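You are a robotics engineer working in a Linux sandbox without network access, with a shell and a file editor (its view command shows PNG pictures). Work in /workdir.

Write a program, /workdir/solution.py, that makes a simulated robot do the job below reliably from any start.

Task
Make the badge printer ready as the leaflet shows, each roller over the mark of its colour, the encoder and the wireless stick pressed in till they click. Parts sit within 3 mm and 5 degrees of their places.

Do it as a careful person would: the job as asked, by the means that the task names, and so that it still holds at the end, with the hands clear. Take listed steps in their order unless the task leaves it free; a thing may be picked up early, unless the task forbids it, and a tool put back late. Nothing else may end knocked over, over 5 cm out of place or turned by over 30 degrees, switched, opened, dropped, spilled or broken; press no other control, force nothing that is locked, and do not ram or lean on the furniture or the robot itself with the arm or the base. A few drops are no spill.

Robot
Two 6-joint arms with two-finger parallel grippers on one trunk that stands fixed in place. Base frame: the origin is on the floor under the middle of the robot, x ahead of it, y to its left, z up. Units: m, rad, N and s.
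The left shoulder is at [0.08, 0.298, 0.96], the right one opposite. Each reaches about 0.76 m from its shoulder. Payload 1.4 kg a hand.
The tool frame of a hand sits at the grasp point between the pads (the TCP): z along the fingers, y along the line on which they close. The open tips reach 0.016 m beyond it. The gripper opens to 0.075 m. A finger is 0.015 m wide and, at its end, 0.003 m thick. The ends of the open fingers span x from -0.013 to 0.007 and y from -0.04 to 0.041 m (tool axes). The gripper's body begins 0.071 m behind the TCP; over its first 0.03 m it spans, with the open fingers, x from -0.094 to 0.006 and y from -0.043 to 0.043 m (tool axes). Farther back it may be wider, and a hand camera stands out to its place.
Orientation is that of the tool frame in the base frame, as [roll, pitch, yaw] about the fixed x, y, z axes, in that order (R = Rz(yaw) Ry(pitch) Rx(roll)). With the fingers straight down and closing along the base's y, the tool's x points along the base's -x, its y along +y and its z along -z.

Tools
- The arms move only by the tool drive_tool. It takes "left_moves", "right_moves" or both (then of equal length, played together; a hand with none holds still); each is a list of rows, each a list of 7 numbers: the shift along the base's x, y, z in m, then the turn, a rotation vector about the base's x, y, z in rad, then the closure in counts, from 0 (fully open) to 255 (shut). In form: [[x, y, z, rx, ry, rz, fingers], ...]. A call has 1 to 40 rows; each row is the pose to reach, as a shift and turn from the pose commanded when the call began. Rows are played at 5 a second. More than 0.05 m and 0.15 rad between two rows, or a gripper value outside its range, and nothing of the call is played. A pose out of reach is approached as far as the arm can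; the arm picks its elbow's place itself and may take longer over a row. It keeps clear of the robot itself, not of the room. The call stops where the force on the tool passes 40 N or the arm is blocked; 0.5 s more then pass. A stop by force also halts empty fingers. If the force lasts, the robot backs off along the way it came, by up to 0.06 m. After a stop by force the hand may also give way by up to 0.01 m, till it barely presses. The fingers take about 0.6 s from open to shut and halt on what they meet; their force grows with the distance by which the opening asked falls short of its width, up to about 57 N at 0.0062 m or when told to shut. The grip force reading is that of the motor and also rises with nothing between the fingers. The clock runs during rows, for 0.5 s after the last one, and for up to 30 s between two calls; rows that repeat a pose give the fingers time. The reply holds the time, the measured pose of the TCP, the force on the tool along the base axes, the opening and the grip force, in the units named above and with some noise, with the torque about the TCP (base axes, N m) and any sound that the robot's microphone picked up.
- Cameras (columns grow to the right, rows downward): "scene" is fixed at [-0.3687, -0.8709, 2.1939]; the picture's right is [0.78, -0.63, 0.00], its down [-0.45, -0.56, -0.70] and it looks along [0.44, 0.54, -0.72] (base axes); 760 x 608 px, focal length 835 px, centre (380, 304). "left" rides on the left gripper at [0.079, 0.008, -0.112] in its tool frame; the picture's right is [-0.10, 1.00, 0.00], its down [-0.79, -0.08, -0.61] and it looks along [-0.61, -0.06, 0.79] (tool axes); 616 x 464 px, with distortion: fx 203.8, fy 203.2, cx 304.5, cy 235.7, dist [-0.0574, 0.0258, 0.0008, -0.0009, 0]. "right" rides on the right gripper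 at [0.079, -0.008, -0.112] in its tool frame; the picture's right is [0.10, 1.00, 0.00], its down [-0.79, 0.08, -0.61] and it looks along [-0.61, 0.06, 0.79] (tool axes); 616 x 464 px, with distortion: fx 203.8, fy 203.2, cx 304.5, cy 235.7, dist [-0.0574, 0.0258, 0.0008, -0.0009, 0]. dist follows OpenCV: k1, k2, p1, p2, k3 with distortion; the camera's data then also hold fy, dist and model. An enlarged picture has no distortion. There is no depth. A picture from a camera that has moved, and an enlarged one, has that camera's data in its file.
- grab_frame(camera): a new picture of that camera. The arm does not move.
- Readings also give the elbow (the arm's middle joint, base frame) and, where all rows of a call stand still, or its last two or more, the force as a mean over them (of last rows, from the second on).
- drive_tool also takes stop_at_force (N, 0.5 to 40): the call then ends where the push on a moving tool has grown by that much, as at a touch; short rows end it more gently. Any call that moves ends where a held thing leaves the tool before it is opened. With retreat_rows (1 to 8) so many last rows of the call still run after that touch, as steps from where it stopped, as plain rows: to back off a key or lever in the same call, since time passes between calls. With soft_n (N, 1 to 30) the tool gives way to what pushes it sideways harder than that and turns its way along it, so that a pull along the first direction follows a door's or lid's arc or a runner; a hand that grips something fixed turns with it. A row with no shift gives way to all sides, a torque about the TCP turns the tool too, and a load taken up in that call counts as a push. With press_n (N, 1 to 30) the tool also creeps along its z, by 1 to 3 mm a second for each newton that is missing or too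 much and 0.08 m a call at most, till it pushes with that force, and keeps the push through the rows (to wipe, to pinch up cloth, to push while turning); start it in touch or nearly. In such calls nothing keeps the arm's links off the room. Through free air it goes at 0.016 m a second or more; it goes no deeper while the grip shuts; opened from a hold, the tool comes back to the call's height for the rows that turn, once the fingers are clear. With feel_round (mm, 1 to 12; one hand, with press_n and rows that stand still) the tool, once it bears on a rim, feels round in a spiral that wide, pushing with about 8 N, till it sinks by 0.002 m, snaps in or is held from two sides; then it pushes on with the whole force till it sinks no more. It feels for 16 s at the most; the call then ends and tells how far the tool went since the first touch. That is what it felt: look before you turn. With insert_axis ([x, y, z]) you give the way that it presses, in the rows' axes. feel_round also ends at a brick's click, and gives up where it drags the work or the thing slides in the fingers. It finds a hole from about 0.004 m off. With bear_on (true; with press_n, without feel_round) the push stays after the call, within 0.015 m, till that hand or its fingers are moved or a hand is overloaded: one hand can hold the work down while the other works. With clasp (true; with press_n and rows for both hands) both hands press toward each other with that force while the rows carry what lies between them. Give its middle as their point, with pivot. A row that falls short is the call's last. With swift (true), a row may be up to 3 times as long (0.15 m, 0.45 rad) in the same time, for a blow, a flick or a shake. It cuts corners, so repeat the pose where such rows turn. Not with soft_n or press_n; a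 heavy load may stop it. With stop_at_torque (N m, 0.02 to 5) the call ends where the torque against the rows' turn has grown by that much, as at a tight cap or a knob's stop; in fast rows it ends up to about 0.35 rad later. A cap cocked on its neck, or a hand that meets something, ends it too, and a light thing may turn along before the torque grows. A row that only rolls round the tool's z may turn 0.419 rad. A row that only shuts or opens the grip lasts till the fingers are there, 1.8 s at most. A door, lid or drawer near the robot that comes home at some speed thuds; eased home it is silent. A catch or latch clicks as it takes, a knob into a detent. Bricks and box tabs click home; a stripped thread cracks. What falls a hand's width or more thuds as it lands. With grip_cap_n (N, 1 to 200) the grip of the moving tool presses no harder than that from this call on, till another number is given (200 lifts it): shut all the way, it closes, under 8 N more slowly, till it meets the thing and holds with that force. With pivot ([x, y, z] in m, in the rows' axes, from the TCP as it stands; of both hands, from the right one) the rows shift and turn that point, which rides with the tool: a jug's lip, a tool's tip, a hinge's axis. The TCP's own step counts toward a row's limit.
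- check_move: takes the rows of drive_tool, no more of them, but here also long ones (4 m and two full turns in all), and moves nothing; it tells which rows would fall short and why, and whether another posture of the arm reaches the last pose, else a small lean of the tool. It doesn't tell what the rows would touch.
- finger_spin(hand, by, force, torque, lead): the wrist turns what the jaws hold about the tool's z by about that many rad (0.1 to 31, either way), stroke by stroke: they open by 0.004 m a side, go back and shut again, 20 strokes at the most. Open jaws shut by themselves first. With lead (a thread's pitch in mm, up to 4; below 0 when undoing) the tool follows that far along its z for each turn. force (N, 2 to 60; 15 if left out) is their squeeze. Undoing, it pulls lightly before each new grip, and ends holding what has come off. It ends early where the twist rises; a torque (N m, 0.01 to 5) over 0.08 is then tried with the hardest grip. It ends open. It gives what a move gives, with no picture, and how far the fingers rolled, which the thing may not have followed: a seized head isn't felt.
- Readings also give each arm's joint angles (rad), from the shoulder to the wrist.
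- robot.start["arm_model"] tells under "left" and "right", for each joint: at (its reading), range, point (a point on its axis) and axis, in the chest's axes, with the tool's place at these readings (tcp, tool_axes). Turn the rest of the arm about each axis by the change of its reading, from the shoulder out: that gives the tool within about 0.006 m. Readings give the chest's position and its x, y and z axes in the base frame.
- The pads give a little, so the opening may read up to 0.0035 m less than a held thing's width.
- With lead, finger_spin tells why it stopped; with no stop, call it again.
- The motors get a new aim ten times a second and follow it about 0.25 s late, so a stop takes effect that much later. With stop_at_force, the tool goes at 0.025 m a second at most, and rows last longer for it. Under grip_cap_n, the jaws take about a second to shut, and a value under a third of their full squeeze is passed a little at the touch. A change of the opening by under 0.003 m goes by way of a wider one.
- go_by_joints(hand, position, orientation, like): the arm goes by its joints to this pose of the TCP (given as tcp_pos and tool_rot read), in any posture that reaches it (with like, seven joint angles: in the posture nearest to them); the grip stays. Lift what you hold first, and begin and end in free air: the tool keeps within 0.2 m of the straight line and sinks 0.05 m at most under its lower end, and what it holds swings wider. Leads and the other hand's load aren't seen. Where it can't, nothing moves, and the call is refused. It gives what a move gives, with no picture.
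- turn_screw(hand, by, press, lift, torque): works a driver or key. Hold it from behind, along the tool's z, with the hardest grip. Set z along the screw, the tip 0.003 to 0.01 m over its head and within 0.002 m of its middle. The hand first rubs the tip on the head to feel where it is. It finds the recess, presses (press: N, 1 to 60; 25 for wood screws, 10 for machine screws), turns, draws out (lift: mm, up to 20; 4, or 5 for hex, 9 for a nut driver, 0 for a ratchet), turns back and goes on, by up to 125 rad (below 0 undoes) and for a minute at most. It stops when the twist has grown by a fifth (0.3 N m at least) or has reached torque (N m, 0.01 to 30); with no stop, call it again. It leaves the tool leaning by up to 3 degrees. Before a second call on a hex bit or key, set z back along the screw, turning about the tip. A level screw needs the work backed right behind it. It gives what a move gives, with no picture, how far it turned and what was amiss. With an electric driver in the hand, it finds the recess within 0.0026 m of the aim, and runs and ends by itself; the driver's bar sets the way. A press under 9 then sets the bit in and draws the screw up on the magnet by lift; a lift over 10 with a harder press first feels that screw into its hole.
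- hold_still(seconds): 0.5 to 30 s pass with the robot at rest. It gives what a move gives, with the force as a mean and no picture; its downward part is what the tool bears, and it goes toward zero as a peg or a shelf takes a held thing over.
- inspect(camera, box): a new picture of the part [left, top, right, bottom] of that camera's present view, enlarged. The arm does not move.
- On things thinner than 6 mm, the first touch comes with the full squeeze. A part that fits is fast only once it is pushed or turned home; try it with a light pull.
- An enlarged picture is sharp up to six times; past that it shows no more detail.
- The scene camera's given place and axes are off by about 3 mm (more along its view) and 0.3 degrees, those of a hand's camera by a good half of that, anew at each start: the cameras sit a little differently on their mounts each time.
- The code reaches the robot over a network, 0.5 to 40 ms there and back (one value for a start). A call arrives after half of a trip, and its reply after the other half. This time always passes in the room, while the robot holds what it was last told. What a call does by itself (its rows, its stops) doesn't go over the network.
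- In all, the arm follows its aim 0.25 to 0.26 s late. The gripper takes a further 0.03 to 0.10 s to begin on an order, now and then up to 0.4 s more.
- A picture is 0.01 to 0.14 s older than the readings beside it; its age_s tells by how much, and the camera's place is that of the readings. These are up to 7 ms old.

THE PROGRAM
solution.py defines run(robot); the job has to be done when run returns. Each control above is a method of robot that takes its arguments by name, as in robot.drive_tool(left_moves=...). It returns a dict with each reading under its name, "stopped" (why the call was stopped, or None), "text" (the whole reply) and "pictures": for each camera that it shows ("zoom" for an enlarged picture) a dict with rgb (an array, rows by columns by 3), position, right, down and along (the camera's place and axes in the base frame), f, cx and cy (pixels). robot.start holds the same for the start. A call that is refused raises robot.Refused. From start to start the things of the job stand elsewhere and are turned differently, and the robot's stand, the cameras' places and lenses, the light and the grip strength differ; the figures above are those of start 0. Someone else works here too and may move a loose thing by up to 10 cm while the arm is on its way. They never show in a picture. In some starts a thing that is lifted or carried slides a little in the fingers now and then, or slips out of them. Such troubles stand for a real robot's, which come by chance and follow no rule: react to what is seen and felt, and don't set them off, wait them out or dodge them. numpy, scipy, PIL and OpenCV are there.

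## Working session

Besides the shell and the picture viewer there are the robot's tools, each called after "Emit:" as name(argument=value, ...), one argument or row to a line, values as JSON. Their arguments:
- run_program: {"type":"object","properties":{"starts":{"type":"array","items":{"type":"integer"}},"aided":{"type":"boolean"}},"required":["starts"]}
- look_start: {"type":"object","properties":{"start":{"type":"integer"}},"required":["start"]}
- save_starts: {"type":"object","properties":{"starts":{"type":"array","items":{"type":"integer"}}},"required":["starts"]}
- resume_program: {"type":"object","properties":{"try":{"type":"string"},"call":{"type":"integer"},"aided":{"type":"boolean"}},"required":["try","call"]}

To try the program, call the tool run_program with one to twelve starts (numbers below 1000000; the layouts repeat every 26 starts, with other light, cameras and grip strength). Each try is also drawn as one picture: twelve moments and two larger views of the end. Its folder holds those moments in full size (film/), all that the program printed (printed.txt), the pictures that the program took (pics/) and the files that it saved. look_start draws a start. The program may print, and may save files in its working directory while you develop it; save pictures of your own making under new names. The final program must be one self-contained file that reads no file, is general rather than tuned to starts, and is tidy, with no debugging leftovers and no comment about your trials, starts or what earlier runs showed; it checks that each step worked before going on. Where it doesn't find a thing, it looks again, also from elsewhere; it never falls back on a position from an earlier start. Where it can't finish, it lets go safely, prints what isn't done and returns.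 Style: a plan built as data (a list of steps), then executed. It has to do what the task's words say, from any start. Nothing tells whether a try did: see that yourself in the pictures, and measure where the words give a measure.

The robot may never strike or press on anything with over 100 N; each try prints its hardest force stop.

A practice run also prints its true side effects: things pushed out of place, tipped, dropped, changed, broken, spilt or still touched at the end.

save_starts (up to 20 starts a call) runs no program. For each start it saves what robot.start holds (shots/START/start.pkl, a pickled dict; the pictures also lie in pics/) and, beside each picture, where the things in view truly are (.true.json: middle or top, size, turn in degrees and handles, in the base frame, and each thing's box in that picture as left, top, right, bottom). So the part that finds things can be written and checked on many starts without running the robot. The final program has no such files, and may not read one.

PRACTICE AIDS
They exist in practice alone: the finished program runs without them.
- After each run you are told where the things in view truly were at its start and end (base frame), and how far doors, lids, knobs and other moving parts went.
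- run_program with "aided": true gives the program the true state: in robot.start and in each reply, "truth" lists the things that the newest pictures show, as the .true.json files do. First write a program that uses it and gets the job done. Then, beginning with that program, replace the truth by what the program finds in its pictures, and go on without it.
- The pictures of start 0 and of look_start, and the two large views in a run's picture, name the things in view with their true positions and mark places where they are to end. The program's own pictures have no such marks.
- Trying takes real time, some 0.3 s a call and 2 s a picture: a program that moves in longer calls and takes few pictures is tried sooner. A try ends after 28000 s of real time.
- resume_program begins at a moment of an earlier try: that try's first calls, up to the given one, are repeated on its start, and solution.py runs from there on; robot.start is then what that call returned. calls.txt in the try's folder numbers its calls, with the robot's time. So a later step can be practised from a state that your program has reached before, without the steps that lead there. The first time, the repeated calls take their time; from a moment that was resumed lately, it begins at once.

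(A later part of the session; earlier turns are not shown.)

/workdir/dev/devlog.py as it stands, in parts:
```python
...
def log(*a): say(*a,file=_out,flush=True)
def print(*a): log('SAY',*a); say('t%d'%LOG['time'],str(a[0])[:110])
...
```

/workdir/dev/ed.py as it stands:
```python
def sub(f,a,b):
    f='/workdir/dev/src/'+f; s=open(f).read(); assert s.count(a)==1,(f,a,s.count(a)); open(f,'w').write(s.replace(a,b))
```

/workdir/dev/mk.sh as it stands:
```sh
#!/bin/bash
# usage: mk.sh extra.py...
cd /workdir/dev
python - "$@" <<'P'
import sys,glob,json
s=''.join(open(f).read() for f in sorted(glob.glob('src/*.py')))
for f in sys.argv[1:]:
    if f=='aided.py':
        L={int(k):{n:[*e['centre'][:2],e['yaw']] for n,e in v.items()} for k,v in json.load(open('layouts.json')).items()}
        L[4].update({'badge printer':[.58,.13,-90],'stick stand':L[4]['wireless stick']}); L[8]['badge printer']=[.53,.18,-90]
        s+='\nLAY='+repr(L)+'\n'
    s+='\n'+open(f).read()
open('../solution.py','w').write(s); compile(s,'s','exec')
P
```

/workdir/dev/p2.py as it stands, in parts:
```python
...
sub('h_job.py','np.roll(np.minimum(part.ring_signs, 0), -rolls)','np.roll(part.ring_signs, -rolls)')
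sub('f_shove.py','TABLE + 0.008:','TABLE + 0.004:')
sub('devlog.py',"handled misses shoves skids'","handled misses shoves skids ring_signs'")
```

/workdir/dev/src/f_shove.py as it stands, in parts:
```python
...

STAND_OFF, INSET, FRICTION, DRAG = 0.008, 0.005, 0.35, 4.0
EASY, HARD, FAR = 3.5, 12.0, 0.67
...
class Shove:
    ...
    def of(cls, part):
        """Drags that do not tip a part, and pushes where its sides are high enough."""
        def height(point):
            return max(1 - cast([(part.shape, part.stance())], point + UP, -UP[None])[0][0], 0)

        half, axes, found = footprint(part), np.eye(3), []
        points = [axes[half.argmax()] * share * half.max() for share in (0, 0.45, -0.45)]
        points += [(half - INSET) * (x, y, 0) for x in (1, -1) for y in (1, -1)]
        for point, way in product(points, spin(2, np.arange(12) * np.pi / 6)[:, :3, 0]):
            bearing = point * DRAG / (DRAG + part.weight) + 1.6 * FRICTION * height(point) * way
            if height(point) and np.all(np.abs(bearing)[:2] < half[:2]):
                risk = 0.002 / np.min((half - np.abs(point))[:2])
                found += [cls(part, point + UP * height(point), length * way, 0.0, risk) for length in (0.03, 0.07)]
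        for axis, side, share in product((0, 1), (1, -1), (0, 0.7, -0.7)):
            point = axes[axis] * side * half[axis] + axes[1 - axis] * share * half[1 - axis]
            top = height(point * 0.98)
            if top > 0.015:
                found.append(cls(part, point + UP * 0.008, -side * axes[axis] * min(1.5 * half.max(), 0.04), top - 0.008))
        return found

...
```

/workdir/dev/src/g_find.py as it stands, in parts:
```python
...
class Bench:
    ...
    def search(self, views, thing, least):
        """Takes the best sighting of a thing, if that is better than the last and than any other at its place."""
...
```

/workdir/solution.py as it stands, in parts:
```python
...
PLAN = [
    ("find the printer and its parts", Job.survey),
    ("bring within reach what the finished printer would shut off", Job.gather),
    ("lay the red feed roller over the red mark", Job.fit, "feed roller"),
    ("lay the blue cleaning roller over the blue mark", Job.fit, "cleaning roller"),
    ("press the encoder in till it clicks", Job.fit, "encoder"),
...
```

```bash
cd /workdir/runs; python - <<'E'
import glob,re,numpy as np
for f in sorted(glob.glob('0[23]*/log.txt')):
    L=[l for l in open(f,errors='ignore') if l.startswith('SHOVE')]
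    for a,b in zip(L,L[1:]):
        if a.startswith('SHOVE ') and b.startswith('SHOVED') and 'none' not in a:
            v=[np.array(list(map(float,x.split()))) for x in re.findall(r'\[([^\]]*)\]',a)]
            e=np.array(list(map(float,re.findall(r'\[([^\]]*)\]',b)[0].split())))
            w=(v[1]-v[0])[:2]; fr=(e-v[0])[:2]@w/(w@w)
            c,s=np.cos(np.radians(v[0][2])),np.sin(np.radians(v[0][2])); wl=np.array([c*w[0]+s*w[1],-s*w[0]+c*w[1]])
            print(f.split('/')[0],' '.join(a.split(' from')[0].split()[1:]),v[2],'way',np.round(wl),re.search(r'tilt\d+',a)[0],'q3',v[3][2],'q6',v[3][5],'frac %.2f'%fr,'dyaw %.0f/%.0f'%(e[2]-v[0][2],v[1][2]-v[0][2]))
E
```

```text
024_start59 card stack right top [ 0.  0. 20.] way [-0. 70.] tilt35 q3 34.0 q6 102.0 frac 1.02 dyaw -2/0
024_start59 card stack right side [18.9 43.   8. ] way [ -8. -36.] tilt45 q3 41.0 q6 58.0 frac 1.00 dyaw -16/-10
024_start59 card stack right top [ 0.  0. 20.] way [-35.  61.] tilt35 q3 32.0 q6 102.0 frac 0.99 dyaw -1/0
024_start59 card stack right top [ 0.  0. 20.] way [26. 15.] tilt45 q3 47.0 q6 87.0 frac 0.91 dyaw 1/0
024_start60 card stack right top [ 0.  17.2 20. ] way [-61.  35.] tilt70 q3 30.0 q6 69.0 frac 0.12 dyaw -0/0
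024_start60 card stack right top [ 0.  0. 20.] way [-61.  35.] tilt65 q3 21.0 q6 70.0 frac 0.11 dyaw -0/0
024_start60 card stack right top [ 0.  0. 20.] way [-61.  35.] tilt65 q3 19.0 q6 70.0 frac 0.17 dyaw -0/0
024_start60 card stack right top [ 0.  0. 20.] way [-61.  35.] tilt70 q3 37.0 q6 69.0 frac 0.11 dyaw -1/0
024_start60 card stack right top [ 0.  0. 20.] way [-61. -35.] tilt59 q3 38.0 q6 101.0 frac 0.42 dyaw -1/0
024_start60 card stack right top [ 0.  0. 20.] way [-70.  -0.] tilt59 q3 46.0 q6 91.0 frac 0.19 dyaw -2/0
024_start63 encoder left top [ 0.  0. 20.] way [26. 15.] tilt30 q3 32.0 q6 -86.0 frac 1.00 dyaw -0/0
024_start63 encoder left top [ 0.  0. 20.] way [26. 15.] tilt45 q3 40.0 q6 41.0 frac 0.16 dyaw 1/0
024_start63 encoder left top [ 0.  0. 20.] way [26. 15.] tilt54 q3 41.0 q6 23.0 frac 0.06 dyaw -0/0
024_start63 encoder left top [ 0.  0. 20.] way [26. 15.] tilt45 q3 37.0 q6 41.0 frac 0.89 dyaw 0/0
024_start63 encoder left top [ 6.  0. 20.] way [-30.   0.] tilt45 q3 26.0 q6 41.0 frac 0.56 dyaw 1/0
024_start63 encoder left top [ 0.  0. 20.] way [26. 15.] tilt44 q3 38.0 q6 41.0 frac 0.91 dyaw 1/0
027_start85 card stack right top [ 0.  0. 20.] way [ 0. 70.] tilt35 q3 34.0 q6 102.0 frac 1.15 dyaw -3/0
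027_start85 card stack right top [ 0.  0. 20.] way [-26.  15.] tilt50 q3 51.0 q6 75.0 frac -0.02 dyaw -1/0
027_start85 card stack right side [18.9 43.   8. ] way [ -8. -36.] tilt45 q3 41.0 q6 -71.0 frac 1.00 dyaw -14/-10
027_start85 card stack right top [ 0.  0. 20.] way [-0. 70.] tilt35 q3 32.0 q6 102.0 frac 1.03 dyaw -2/0
027_start86 card stack right top [ 0.  0. 20.] way [-70.  -0.] tilt65 q3 22.0 q6 69.0 frac 0.91 dyaw -2/0
027_start86 card stack right side [-27.  -30.1   8. ] way [30.  7.] tilt54 q3 55.0 q6 84.0 frac 0.98 dyaw 26/18
027_start86 card stack right top [ 0.  0. 20.] way [-35.  61.] tilt65 q3 47.0 q6 70.0 frac 0.97 dyaw 1/0
027_start89 encoder left top [ 0.  0. 20.] way [26. 15.] tilt29 q3 33.0 q6 -86.0 frac 1.20 dyaw 1/0
027_start89 encoder left top [-6.  0. 20.] way [26. 15.] tilt35 q3 30.0 q6 -86.0 frac 1.33 dyaw 1/0
027_start89 encoder left top [ 0.  0. 20.] way [26. 15.] tilt55 q3 37.0 q6 22.0 frac -0.10 dyaw -0/0
027_start89 encoder left top [ 0.  0. 20.] way [26. 15.] tilt54 q3 42.0 q6 22.0 frac -0.01 dyaw -0/0
027_start89 encoder left top [ 0.  0. 20.] way [26. 15.] tilt54 q3 42.0 q6 22.0 frac -0.01 dyaw 0/0
027_start89 encoder left top [ 0.  0. 20.] way [26. 15.] tilt35 q3 31.0 q6 86.0 frac 1.41 dyaw 2/0
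027_start89 encoder left top [ 0.  0. 20.] way [-26.  15.] tilt44 q3 33.0 q6 -57.0 frac 0.97 dyaw 0/0
028_start111 card stack right top [-0.  -5.6 20. ] way [-0. 70.] tilt34 q3 32.0 q6 102.0 frac 1.10 dyaw -2/0
028_start111 card stack right top [ 2.8 -4.8 20. ] way [-35.  61.] tilt42 q3 43.0 q6 -84.0 frac 1.18 dyaw -2/0
028_start111 card stack right side [ 27.  -30.1   8. ] way [-30.   7.] tilt44 q3 54.0 q6 88.0 frac 0.89 dyaw -25/-18
028_start111 card stack right top [-4.8  2.8 20. ] way [ 26. -15.] tilt52 q3 42.0 q6 99.0 frac 0.11 dyaw -0/0
028_start111 card stack right top [-4.8  2.8 20. ] way [ 26. -15.] tilt52 q3 43.0 q6 100.0 frac 0.11 dyaw 0/0
028_start111 card stack right top [-4.8  2.8 20. ] way [ 26. -15.] tilt52 q3 43.0 q6 100.0 frac 0.07 dyaw 0/0
028_start111 card stack right top [-4.8  2.8 20. ] way [ 26. -15.] tilt57 q3 43.0 q6 -67.0 frac 0.26 dyaw 1/0
028_start111 card stack right top [-4.8  2.8 20. ] way [ 26. -15.] tilt57 q3 44.0 q6 -67.0 frac 0.04 dyaw -0/0
028_start111 card stack right top [-4.8  2.8 20. ] way [ 26. -15.] tilt52 q3 39.0 q6 88.0 frac 0.03 dyaw 1/0
028_start111 card stack right top [-4.8  2.8 20. ] way [ 26. -15.] tilt52 q3 39.0 q6 88.0 frac 0.14 dyaw 0/0
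028_start115 encoder left top [-4.8 -2.8 20. ] way [26. 15.] tilt32 q3 40.0 q6 -86.0 frac 0.17 dyaw -8/0
036_start33 card stack right top [-22.  38.  20.] way [-7. 66.] tilt38 q3 23.0 q6 97.0 frac 1.03 dyaw -6/-11
036_start33 card stack right top [-22.  38.  20.] way [21. 55.] tilt44 q3 42.0 q6 -88.0 frac 0.97 dyaw -19/-20
036_start34 card stack right top [-22.  38.  20.] way [-46. -23.] tilt44 q3 23.0 q6 -101.0 frac 0.73 dyaw 34/25
036_start34 card stack right top [ 0.  19.4 20. ] way [-14.  26.] tilt44 q3 32.0 q6 -102.0 frac 0.92 dyaw 3/3
036_start37 encoder left top [ 0.  0. 20.] way [61. 35.] tilt36 q3 33.0 q6 -107.0 frac 0.02 dyaw -0/0
036_start37 encoder left top [ 6.8  0.  20. ] way [26. 15.] tilt38 q3 29.0 q6 41.0 frac 1.09 dyaw -0/1
036_start37 encoder left top [ 6.8  0.  20. ] way [15. 26.] tilt34 q3 23.0 q6 -91.0 frac 0.90 dyaw 1/1
036_start37 encoder left top [ 6.8  0.  20. ] way [26. 15.] tilt34 q3 30.0 q6 -91.0 frac 1.05 dyaw 1/0
036_start37 encoder left top [ 6.8  0.  20. ] way [35. 60.] tilt44 q3 25.0 q6 -49.0 frac 0.62 dyaw -7/2
037_start141 encoder left top [ 0.  0. 20.] way [26. 15.] tilt32 q3 30.0 q6 75.0 frac 0.83 dyaw -0/0
037_start141 encoder left top [-6.8  0.  20. ] way [61. 35.] tilt38 q3 41.0 q6 -91.0 frac 0.78 dyaw 1/-1
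037_start141 encoder left top [10. -4. 20.] way [-0. 69.] tilt42 q3 22.0 q6 89.0 frac 0.35 dyaw 6/4
037_start141 encoder left top [10. -4. 20.] way [-0. 69.] tilt42 q3 34.0 q6 -62.0 frac 0.95 dyaw 3/4
038_start167 encoder left top [-10.  -4.  20.] way [26. 15.] tilt32 q3 33.0 q6 -76.0 frac 0.67 dyaw 1/-0
038_start167 encoder left top [ 0.  0. 20.] way [61. 35.] tilt36 q3 38.0 q6 -91.0 frac 0.82 dyaw -2/0
038_start167 encoder left top [-10.  -4.  20.] way [35. 60.] tilt36 q3 28.0 q6 90.0 frac 0.05 dyaw -0/-3
038_start167 encoder left top [10. -4. 20.] way [-0. 69.] tilt44 q3 26.0 q6 41.0 frac 0.10 dyaw 0/4
038_start167 encoder left top [-10.  -4.  20.] way [35. 60.] tilt40 q3 30.0 q6 41.0 frac 0.00 dyaw -0/-3
038_start167 encoder left top [10. -4. 20.] way [-0. 69.] tilt36 q3 21.0 q6 -95.0 frac 0.05 dyaw 0/4
038_start167 encoder left top [-10.  -4.  20.] way [35. 60.] tilt32 q3 24.0 q6 -76.0 frac 0.04 dyaw -0/-3
038_start167 encoder left top [10. -4. 20.] way [-0. 69.] tilt44 q3 23.0 q6 -49.0 frac 0.93 dyaw 5/4
```

```bash
cd /workdir/dev; cat t58.py; python - <<'E'
from ed import sub
sub('f_shove.py','STAND_OFF, INSET, FRICTION, DRAG = 0.008, 0.005, 0.35, 4.0','STAND_OFF, INSET, FRICTION, DRAG = 0.008, 0.0065, 0.35, 4.0')
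sub('f_shove.py','risk = 0.002 / np.min((half - np.abs(point))[:2])','risk = (0.007 / np.min((half - np.abs(point))[:2])) ** 3')
E
(timeout 500 python t58.py 11 encoder 0 1 2 3 > o1.txt 2>&1 &  timeout 500 python t58.py 7 'card stack' 0 1 2 > o2.txt 2>&1; wait); cat o1.txt o2.txt
```

```text
# noisy offline shove sequences, then the move plan
from t53 import *
s=int(sys.argv[1]); name=sys.argv[2]
for seed in map(int,sys.argv[3:]):
    rng=np.random.default_rng(seed); b=world(s); part=b.parts[name]
    for t in b.things():
        if t is not b.printer: t.pose=t.pose@flat(*rng.normal(size=2)*.0015,0,0)
    for a in b.arms: a.correct(np.r_[rng.normal(size=3)*.002,np.zeros(3),0,0,rng.normal(size=4)*1.5*DEG,np.zeros(12)])
    later=b.scene_for(part); print('seed',seed)
    for k in range(14):
        t0=time.time(); bound=min(EASY+.5+k/2,HARD) if k else HARD
        if any(can_take(part,part.pose,Grasps.of(part,a),b.arms,later,bound) for a in ((),b.arms)): break
        for lean in DRAG_LEANS:
            r=plan_shove(part,b.arms,b.things(),b.ground,later,lean)
            if r: break
        if r is None: print('   none %.0fs'%(time.time()-t0)); break
        sh,arm,tool=r; T=part.pose@tool
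        print('  at',np.round(part.pose[:2,3],3),'%.0f'%(heading(part.pose)/DEG),'top' if not sh.depth else 'side',np.round(sh.point*1000),np.round(part.pose[:3,:3]@sh.way*1000)[:2],'tilt %.0f'%(np.arccos(-T[2,2])/DEG),np.round(arm.joints_for(T)/DEG),'room %.2f'%arm.room(arm.joints_for(T)[None],0,b.scene(part))[0],'%.0fs'%(time.time()-t0),flush=True)
        part.pose=part.pose@sh.poses[-1]@flat(*rng.normal(size=2)*.003,0,rng.normal()*.05)
    for q in b.parts.values():
        if q is part: break
        q.pose=q.seat()
    print('  end',np.round(part.pose[:2,3],3),'%.0f'%(heading(part.pose)/DEG),solve(b,part),flush=True)
seed 0
  at [0.69 0.33] 51 top [-7.  0. 20.] [11. 69.] tilt 36 [-0. 68. 37. 40. -2. 28.] room 0.12 26s
  at [0.7 0.4] 50 top [ 8. -3. 20.] [-24.  66.] tilt 44 [ 17.  73.  33.  32.  14. -49.] room 0.79 5s
  end [0.67 0.47] 59 L6.8 w30 t55d/b36>t55d/b106 up2 + L1.5 w18 t25d/b54>t25d/b57 up2 5s
seed 1
  at [0.69 0.33] 51 top [-7.  0. 20.] [11. 69.] tilt 30 [  3.  67.  41.  47. -17. -92.] room 0.15 26s
  at [0.7 0.4] 49 top [ 8. -3. 20.] [-23.  66.] tilt 28 [  11.   76.   25.   54.   -9. -107.] room 0.82 7s
  end [0.68 0.46] 51 L7.4 w35 t50d/b42>t50d/b102 up2 skew + L1.4 w18 t20d/b51>t20d/b46 up2 7s
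seed 2
  at [0.69 0.33] 51 top [ 0.  0. 20.] [ 5. 30.] tilt 36 [ 3. 70. 32. 41.  8. 42.] room 0.37 40s
  at [0.69 0.36] 49 top [-7.  0. 20.] [13. 69.] tilt 34 [  5.  67.  40.  41. -17. -91.] room 0.13 15s
  at [0.71 0.43] 52 top [ 8. -3. 20.] [-55.  43.] tilt 44 [ 19.  77.  31.  29.  15. -78.] room 1.00 2s
  end [0.65 0.47] 58 L6.2 w30 t55d/b47>t55d/b106 up2 + L1.5 w18 t25d/b54>t25d/b57 up2 5s
seed 3
  at [0.69 0.33] 51 top [-7.  0. 20.] [11. 69.] tilt 30 [  2.  67.  38.  47. -15. -92.] room 0.15 20s
  at [0.7 0.4] 50 top [-8. -3. 20.] [-24.  66.] tilt 40 [10. 71. 32. 41. 19. 55.] room 0.41 5s
  end [0.67 0.46] 49 L7.6 w35 t50d/b42>t50d/b102 up2 skew + L1.5 w18 t20d/b51>t20d/b46 up2 2s
seed 0
  at [ 0.72 -0.17] -8 top [ 20. -37.  20.] [-10. -69.] tilt 44 [ -0.  78.  26.  30. -14.  76.] room 0.71 4s
  at [ 0.72 -0.24] -18 top [ 20. -37.  20.] [-52. -47.] tilt 44 [-3. 68. 48. 17. -1. 89.] room 1.00 4s
  end [ 0.68 -0.28] -31 R8.4 w56 t36u/b35>t35u/b31 up2 skew 42s
seed 1
  at [ 0.71 -0.17] -8 top [ 20. -37.  20.] [-10. -69.] tilt 40 [  6.  76.  25.  43. -18. -89.] room 0.78 5s
  at [ 0.71 -0.24] -19 top [ 20. -37.  20.] [-52. -46.] tilt 44 [ -0.  66.  46.  28. -20. -88.] room 1.00 4s
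  end [ 0.67 -0.29] -39 R5.9 w54 t50d/b35>t50d/b33 up2 41s
seed 2
  at [ 0.72 -0.17] -8 top [ 20. -37.  20.] [-10. -69.] tilt 44 [ -0.  78.  30.  33. -16.  76.] room 0.59 5s
  at [ 0.71 -0.24] -20 top [20. 37. 20.] [ 12. -69.] tilt 42 [  6.  73.  40.  29.   9. 103.] room 0.79 4s
  end [ 0.72 -0.3 ] -39 R8.4 w61 t46d/b34>t45d/b33 up2 skew 43s
```

```bash
cd /workdir/dev; python - <<'E'
from ed import sub
sub('f_shove.py','risk = (0.007 / np.min((half - np.abs(point))[:2])) ** 3','risk = np.sum((0.006 / (half - np.abs(point))[:2]) ** 3)')
sub('f_shove.py','''        points = [axes[half.argmax()] * share * half.max() for share in (0, 0.45, -0.45)]
        points += [(half - INSET) * (x, y, 0) for x in (1, -1) for y in (1, -1)]
''','''        points = [axes[half.argmax()] * share * half.max() for share in (0.4, -0.4)]
        points += [(half - INSET) * (x, y, 0) for x, y in product((0, 1, -1), repeat=2)]
''')
E
(timeout 550 python t58.py 11 encoder 0 1 2 3 > o1.txt 2>&1 &  (timeout 250 python t58.py 7 'card stack' 0 1 2 ; timeout 300 python t58.py 8 'card stack' 0 1 2) > o2.txt 2>&1; wait); cat o1.txt o2.txt
```

```text
seed 0
  at [0.69 0.33] 51 top [-6.  0. 20.] [11. 69.] tilt 36 [-0. 68. 37. 40. -2. 28.] room 0.15 27s
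  at [0.7 0.4] 51 top [ 8. -3. 20.] [-25.  66.] tilt 44 [ 17.  73.  33.  32.  14. -49.] room 0.80 7s
  end [0.67 0.47] 60 L6.7 w30 t55d/b37>t55d/b106 up2 + L1.5 w18 t25d/b54>t25d/b57 up2 5s
seed 1
  at [0.69 0.33] 51 top [-6.  0. 20.] [11. 69.] tilt 30 [  3.  67.  41.  48. -17. -92.] room 0.15 27s
  at [0.7 0.4] 50 top [ 0. -3. 20.] [-23.  66.] tilt 44 [13. 76. 26. 42. 20. 25.] room 1.00 7s
  end [0.68 0.46] 49 L7.6 w33 t41d/b32>t40d/b82 up2 skew 6s
seed 2
  at [0.69 0.33] 51 top [ 0. -3. 20.] [11. 69.] tilt 34 [ 3. 67. 41. 41. 15. 91.] room 0.13 33s
  at [0.7 0.4] 50 top [ 0. -3. 20.] [-24.  66.] tilt 30 [ 13.  76.  23.  49.   1. -91.] room 0.63 10s
  end [0.68 0.46] 55 L7.7 w35 t50d/b44>t50d/b102 up2 skew + L1.5 w18 t25d/b54>t25d/b57 up2 5s
seed 3
  at [0.69 0.33] 51 top [-6.  0. 20.] [11. 69.] tilt 30 [  2.  67.  38.  47. -15. -92.] room 0.15 25s
  at [0.7 0.4] 50 top [ 0. -3. 20.] [-24.  66.] tilt 44 [13. 76. 24. 41. 22. 26.] room 0.91 8s
  end [0.67 0.46] 53 L7.5 w35 t50d/b45>t50d/b102 up2 skew + L1.5 w18 t20d/b51>t20d/b46 up2 4s
seed 0
  at [ 0.72 -0.17] -8 top [ 20. -37.  20.] [-10. -69.] tilt 44 [ -0.  78.  26.  30. -14.  76.] room 0.71 6s
  at [ 0.72 -0.24] -18 top [ 20. -37.  20.] [-52. -47.] tilt 44 [-3. 68. 48. 17. -1. 89.] room 1.00 4s
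  end [ 0.68 -0.28] -31 R8.4 w56 t36u/b35>t35u/b31 up2 skew 42s
seed 1
  at [ 0.71 -0.17] -8 top [ 20. -37.  20.] [-10. -69.] tilt 40 [  6.  76.  25.  43. -18. -89.] room 0.78 8s
  at [ 0.71 -0.24] -19 top [ 20. -37.  20.] [-52. -46.] tilt 44 [ -0.  66.  46.  28. -20. -88.] room 1.00 5s
  end [ 0.67 -0.29] -39 R5.9 w54 t50d/b35>t50d/b33 up2 42s
seed 2
  at [ 0.72 -0.17] -8 top [20.  0. 20.] [-10. -69.] tilt 42 [ 12.  78.  25.  38.  -9. -78.] room 1.00 5s
  at [ 0.7  -0.24] -25 top [20.  0. 20.] [-29. -64.] tilt 44 [ -3.  73.  39.  28. -16.  75.] room 1.00 4s
  end [ 0.68 -0.3 ] -36 R6.1 w64 t45d/b40>t45d/b33 up2 skew 42s
seed 0
  at [ 0.79 -0.16] 29 top [ 0. 37. 20.] [-61. -34.] tilt 66 [13. 81. 35. -4. 15. 69.] room 1.00 7s
  at [ 0.74 -0.18] 52 side [27. 30.  8.] [-25. -32.] tilt 56 [18. 78. 34. 14. 30. 84.] room 1.00 1s
  end [ 0.73 -0.21] 76 R3.3 w54 t55d/b43>t55d/b47 up2 16s
seed 1
  at [ 0.79 -0.16] 29 top [-20.  37.  20.] [-61. -34.] tilt 44 [ 12.  82.  20.  35.  12. 106.] room 1.00 2s
  at [ 0.74 -0.19] 48 top [ 0.  0. 20.] [-68.  14.] tilt 44 [  9.  71.  42.  24.  12. 106.] room 1.00 1s
  end [ 0.67 -0.17] 47 R4.3 w58 t55d/b42>t55d/b46 up2 skew 35s
seed 2
  at [ 0.79 -0.16] 29 top [-20.  37.  20.] [-61. -34.] tilt 44 [ 12.  84.  19.  37.   9. 103.] room 1.00 1s
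  at [ 0.74 -0.19] 47 top [ 0. 37. 20.] [-67. -20.] tilt 44 [ 10.  69.  43.  30. -22. -92.] room 1.00 1s
  end [ 0.68 -0.2 ] 69 R2.7 w54 t50d/b49>t50d/b39 up2 1s
```

```bash
cd /workdir/dev; python - <<'E'
from ed import sub
s=open('src/a_geom.py').read()
doc='''"""Makes the badge printer ready: fits its eleven parts in the order of the leaflet.

The things are found by fitting their shapes to the edges in the hand cameras' pictures, and the same pictures
keep correcting the arms' errors. Each part is taken to its seat with a planned grasp, by way of the table where
one grasp will not do, lined up by sight and checked when it is in. PLAN, at the end, lists the steps.
"""

'''
if not s.startswith('"""'): open('src/a_geom.py','w').write(doc+s)
E
./mk.sh devlog.py; head -20 ../solution.py
```

```text
"""Makes the badge printer ready: fits its eleven parts in the order of the leaflet.

The things are found by fitting their shapes to the edges in the hand cameras' pictures, and the same pictures
keep correcting the arms' errors. Each part is taken to its seat with a planned grasp, by way of the table where
one grasp will not do, lined up by sight and checked when it is in. PLAN, at the end, lists the steps.
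"""

from contextlib import suppress
from copy import copy
from functools import lru_cache
from heapq import heappop, heappush
from itertools import islice, product, takewhile

import cv2
import numpy as np
from numpy.linalg import inv, norm

MM = 1e-3
DEG = np.pi / 180
UP = np.array([0.0, 0.0, 1.0])
```

Emit:
run_program(
  starts=[137,138,193,45,48,50],
)

```text
start 137: the program ran to its end; ended at 962 s after 456 calls; force stops 0; side effects: none; picture: runs/039_start137/film.png
truly, at the start (base frame, m): feed roller middle [0.431, 0.06, 0.757], turned -116.0 degrees; cleaning roller middle [0.452, 0.103, 0.757], turned -116.0 degrees; ribbon cassette middle [0.486, 0.288, 0.754], turned -27.0 degrees; printer hood middle [0.664, 0.257, 0.78], turned -90.0 degrees; card hopper middle [0.388, -0.383, 0.766], turned -63.0 degrees; blank card stack middle [0.716, -0.174, 0.75], turned -98.0 degrees; card weight middle [0.52, -0.39, 0.75], turned -15.0 degrees; hopper lid middle [0.424, -0.235, 0.751], turned 84.0 degrees; card catcher middle [0.653, -0.386, 0.754], turned 151.0 degrees; card encoder middle [0.569, -0.293, 0.75], turned 157.0 degrees; wireless stick middle [0.468, -0.107, 0.769], turned -89.0 degrees; stick stand middle [0.468, -0.107, 0.749], turned -89.0 degrees; badge printer middle [0.58, -0.07, 0.79], turned -90.0 degrees; roller rest middle [0.441, 0.081, 0.752], turned -116.0 degrees
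truly, at the end (base frame, m): feed roller middle [0.581, -0.044, 0.815], turned -90.0 degrees; cleaning roller middle [0.581, -0.097, 0.815], turned -90.0 degrees; ribbon cassette middle [0.579, -0.071, 0.843], turned -90.0 degrees; printer hood middle [0.58, -0.071, 0.842], turned -90.0 degrees; card hopper middle [0.58, -0.202, 0.828], turned -90.0 degrees; blank card stack middle [0.581, -0.201, 0.816], turned -90.0 degrees; card weight middle [0.582, -0.201, 0.836], turned -90.0 degrees; hopper lid middle [0.581, -0.202, 0.859], turned 90.0 degrees; card catcher middle [0.581, 0.059, 0.816], turned -90.0 degrees; wireless stick middle [0.53, 0.06, 0.821], turned -91.0 degrees
t376 regrasp ribbon cassette
t407 regrasp ribbon cassette
t435 regrasp ribbon cassette
t567 hopper: it has been moved
t954 The printer is ready.

start 138: the program ran to its end; ended at 830 s after 392 calls; force stops 0; side effects: none; picture: runs/039_start138/film.png
truly, at the start (base frame, m): feed roller middle [0.339, 0.247, 0.757], turned -119.0 degrees; cleaning roller middle [0.363, 0.289, 0.757], turned -119.0 degrees; ribbon cassette middle [0.36, 0.505, 0.754], turned -145.0 degrees; printer hood middle [0.584, 0.48, 0.78], turned -72.0 degrees; card hopper middle [0.525, -0.152, 0.766], turned -26.0 degrees; blank card stack middle [0.793, -0.162, 0.75], turned -61.0 degrees; card weight middle [0.401, -0.257, 0.75], turned 29.0 degrees; hopper lid middle [0.32, -0.008, 0.751], turned 163.0 degrees; card catcher middle [0.62, -0.267, 0.754], turned -1.0 degrees; card encoder middle [0.483, 0.471, 0.75], turned -65.0 degrees; wireless stick middle [0.39, 0.132, 0.769], turned -85.0 degrees; stick stand middle [0.39, 0.132, 0.749], turned -85.0 degrees;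 roller rest middle [0.351, 0.268, 0.752], turned -119.0 degrees; badge printer middle [0.53, 0.18, 0.79], turned -90.0 degrees
truly, at the end (base frame, m): feed roller middle [0.529, 0.206, 0.815], turned -90.0 degrees; cleaning roller middle [0.531, 0.154, 0.815], turned -90.0 degrees; ribbon cassette middle [0.53, 0.18, 0.843], turned -90.0 degrees; printer hood middle [0.531, 0.179, 0.842], turned -90.0 degrees; card hopper middle [0.53, 0.048, 0.828], turned -90.0 degrees; blank card stack middle [0.53, 0.048, 0.816], turned 90.0 degrees; card weight middle [0.531, 0.05, 0.836], turned 90.0 degrees; hopper lid middle [0.531, 0.048, 0.859], turned -90.0 degrees; card catcher middle [0.53, 0.309, 0.816], turned 90.0 degrees; card encoder middle [0.53, 0.18, 0.812], turned -88.0 degrees; wireless stick middle [0.481, 0.311, 0.821], turned -92.0 degrees; roller rest middle [0.351, 0.268, 0.752], turned -119.0 degrees
t373 hood: it has been moved
t820 The printer is ready.

start 193: the program ran to its end; ended at 1013 s after 465 calls; force stops 1, the hardest at 40 N; side effects: none; picture: runs/039_start193/film.png
truly, at the start (base frame, m): feed roller middle [0.439, 0.417, 0.757], turned -97.0 degrees; cleaning roller middle [0.445, 0.464, 0.757], turned -97.0 degrees; ribbon cassette middle [0.42, 0.267, 0.754], turned -31.0 degrees; printer hood middle [0.406, 0.604, 0.78], turned -121.0 degrees; card hopper middle [0.431, -0.27, 0.766], turned -169.0 degrees; blank card stack middle [0.594, -0.03, 0.75], turned -3.0 degrees; card weight middle [0.597, -0.148, 0.75], turned 60.0 degrees; hopper lid middle [0.382, 0.047, 0.751], turned 42.0 degrees; card catcher middle [0.419, -0.143, 0.754], turned 55.0 degrees; card encoder middle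 [0.686, 0.33, 0.75], turned -39.0 degrees; wireless stick middle [0.408, 0.171, 0.769], turned -85.0 degrees; roller rest middle [0.442, 0.44, 0.752], turned -97.0 degrees; stick stand middle [0.408, 0.171, 0.749], turned -85.0 degrees
truly, at the end (base frame, m): feed roller middle [0.58, 0.257, 0.815], turned -90.0 degrees; cleaning roller middle [0.58, 0.203, 0.815], turned -90.0 degrees; ribbon cassette middle [0.58, 0.23, 0.843], turned -90.0 degrees; printer hood middle [0.58, 0.231, 0.842], turned -90.0 degrees; card hopper middle [0.58, 0.099, 0.828], turned -90.0 degrees; blank card stack middle [0.58, 0.098, 0.816], turned 90.0 degrees; card weight middle [0.58, 0.099, 0.836], turned 89.0 degrees; hopper lid middle [0.58, 0.099, 0.859], turned 90.0 degrees; card catcher middle [0.58, 0.36, 0.816], turned 90.0 degrees; wireless stick middle [0.531, 0.36, 0.821], turned -89.0 degrees; roller rest middle [0.447, 0.44, 0.752], turned -97.0 degrees; stick stand middle [0.407, 0.171, 0.749], turned -84.0 degrees
t239 encoder: stopped in row 4 (left hand): the force on the tool passed its limit at 40 N (the readings are from a
t1007 The printer is ready.

start 45: the program ran to its end; ended at 1012 s after 506 calls; force stops 0; side effects: printer stick is still touched; picture: runs/039_start45/film.png
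truly, at the start (base frame, m): feed roller middle [0.29, 0.409, 0.757], turned -69.0 degrees; cleaning roller middle [0.273, 0.454, 0.757], turned -69.0 degrees; ribbon cassette middle [0.306, 0.658, 0.754], turned 107.0 degrees; printer hood middle [0.626, 0.676, 0.78], turned -15.0 degrees; card hopper middle [0.509, -0.021, 0.766], turned -53.0 degrees; blank card stack middle [0.292, -0.004, 0.75], turned 136.0 degrees; card weight middle [0.329, -0.129, 0.75], turned -119.0 degrees; hopper lid middle [0.315, 0.124, 0.751], turned -45.0 degrees; card catcher middle [0.738, -0.051, 0.754], turned -77.0 degrees; card encoder middle [0.518, 0.529, 0.75], turned 133.0 degrees; wireless stick middle [0.339, 0.297, 0.769], turned -90.0 degrees; stick stand middle [0.339, 0.297, 0.749], turned -90.0 degrees; roller rest middle [0.282, 0.431, 0.752], turned -69.0 degrees; badge printer middle [0.48, 0.28, 0.79], turned -90.0 degrees
truly, at the end (base frame, m): feed roller middle [0.48, 0.306, 0.815], turned -90.0 degrees; cleaning roller middle [0.481, 0.254, 0.815], turned -90.0 degrees; ribbon cassette middle [0.481, 0.28, 0.843], turned 90.0 degrees; printer hood middle [0.48, 0.28, 0.842], turned -90.0 degrees; card hopper middle [0.48, 0.149, 0.828], turned -90.0 degrees; blank card stack middle [0.481, 0.149, 0.816], turned 90.0 degrees; card weight middle [0.48, 0.149, 0.836], turned -90.0 degrees; hopper lid middle [0.481, 0.15, 0.859], turned -90.0 degrees; card catcher middle [0.48, 0.41, 0.816], turned -90.0 degrees; card encoder middle [0.48, 0.28, 0.812], turned -91.0 degrees; wireless stick middle [0.241, 0.504, 0.912], turned -41.0 degrees; roller rest middle [0.282, 0.432, 0.752], turned -69.0 degrees; stick stand middle [0.337, 0.297, 0.749], turned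 -90.0 degrees; badge printer middle [0.48, 0.28, 0.79], turned -90.0 degrees
t1006 wireless stick: it does not go in
t1006 Stopped: there is no place to put it. Not done: press the wireless stick in till it clicks

start 48: the program ran to its end; ended at 840 s after 396 calls; force stops 0; side effects: none; picture: runs/039_start48/film.png
truly, at the start (base frame, m): feed roller middle [0.377, 0.365, 0.757], turned -77.0 degrees; cleaning roller middle [0.367, 0.412, 0.757], turned -77.0 degrees; ribbon cassette middle [0.353, 0.563, 0.754], turned 169.0 degrees; printer hood middle [0.538, 0.535, 0.78], turned -81.0 degrees; card hopper middle [0.534, -0.103, 0.766], turned -41.0 degrees; blank card stack middle [0.41, -0.116, 0.75], turned 21.0 degrees; card weight middle [0.388, -0.315, 0.75], turned -147.0 degrees; hopper lid middle [0.314, 0.128, 0.751], turned 79.0 degrees; card catcher middle [0.533, -0.28, 0.754], turned -114.0 degrees; card encoder middle [0.278, 0.347, 0.75], turned -120.0 degrees; wireless stick middle [0.423, 0.168, 0.769], turned -94.0 degrees; roller rest middle [0.372, 0.388, 0.752], turned -77.0 degrees
truly, at the end (base frame, m): feed roller middle [0.531, 0.206, 0.815], turned -90.0 degrees; cleaning roller middle [0.531, 0.154, 0.815], turned -90.0 degrees; ribbon cassette middle [0.53, 0.179, 0.843], turned -90.0 degrees; printer hood middle [0.53, 0.18, 0.842], turned -90.0 degrees; card hopper middle [0.53, 0.049, 0.828], turned -90.0 degrees; blank card stack middle [0.53, 0.05, 0.816], turned -90.0 degrees; card weight middle [0.531, 0.05, 0.836], turned -90.0 degrees; hopper lid middle [0.53, 0.049, 0.859], turned -90.0 degrees; card catcher middle [0.53, 0.31, 0.816], turned -90.0 degrees; card encoder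 middle [0.53, 0.18, 0.812], turned -90.0 degrees; wireless stick middle [0.481, 0.31, 0.821], turned -89.0 degrees; roller rest middle [0.372, 0.388, 0.752], turned -78.0 degrees; stick stand middle [0.425, 0.167, 0.749], turned -94.0 degrees
t369 hopper: it slipped out of the fingers
t829 The printer is ready.

start 50: the program ran to its end; ended at 858 s after 418 calls; force stops 0; side effects: none; picture: runs/039_start50/film.png
truly, at the start (base frame, m): feed roller middle [0.403, 0.328, 0.757], turned -119.0 degrees; cleaning roller middle [0.426, 0.37, 0.757], turned -119.0 degrees; ribbon cassette middle [0.454, 0.54, 0.754], turned -90.0 degrees; printer hood middle [0.727, 0.574, 0.78], turned -147.0 degrees; card hopper middle [0.66, -0.062, 0.766], turned -5.0 degrees; blank card stack middle [0.393, -0.048, 0.75], turned -29.0 degrees; card weight middle [0.501, -0.268, 0.75], turned 89.0 degrees; hopper lid middle [0.393, 0.051, 0.751], turned -174.0 degrees; card catcher middle [0.603, -0.233, 0.754], turned -114.0 degrees; card encoder middle [0.388, 0.207, 0.75], turned -133.0 degrees; wireless stick middle [0.445, 0.218, 0.769], turned -61.0 degrees; stick stand middle [0.445, 0.218, 0.749], turned -61.0 degrees; roller rest middle [0.414, 0.348, 0.752], turned -119.0 degrees; badge printer middle [0.58, 0.23, 0.79], turned -90.0 degrees
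truly, at the end (base frame, m): feed roller middle [0.58, 0.256, 0.815], turned -90.0 degrees; cleaning roller middle [0.581, 0.203, 0.815], turned -90.0 degrees; ribbon cassette middle [0.58, 0.23, 0.843], turned -90.0 degrees; printer hood middle [0.581, 0.23, 0.842], turned 90.0 degrees; card hopper middle [0.58, 0.099, 0.828], turned 90.0 degrees; blank card stack middle [0.579, 0.098, 0.816], turned -90.0 degrees; card weight middle [0.581, 0.098, 0.836], turned 90.0 degrees; hopper lid middle [0.58, 0.099, 0.859], turned -90.0 degrees; card catcher middle [0.581, 0.359, 0.816], turned -90.0 degrees; card encoder middle [0.58, 0.23, 0.812], turned -89.0 degrees; wireless stick middle [0.531, 0.36, 0.821], turned -90.0 degrees; roller rest middle [0.415, 0.349, 0.752], turned -119.0 degrees; stick stand middle [0.445, 0.218, 0.749], turned -61.0 degrees
t850 The printer is ready.
```

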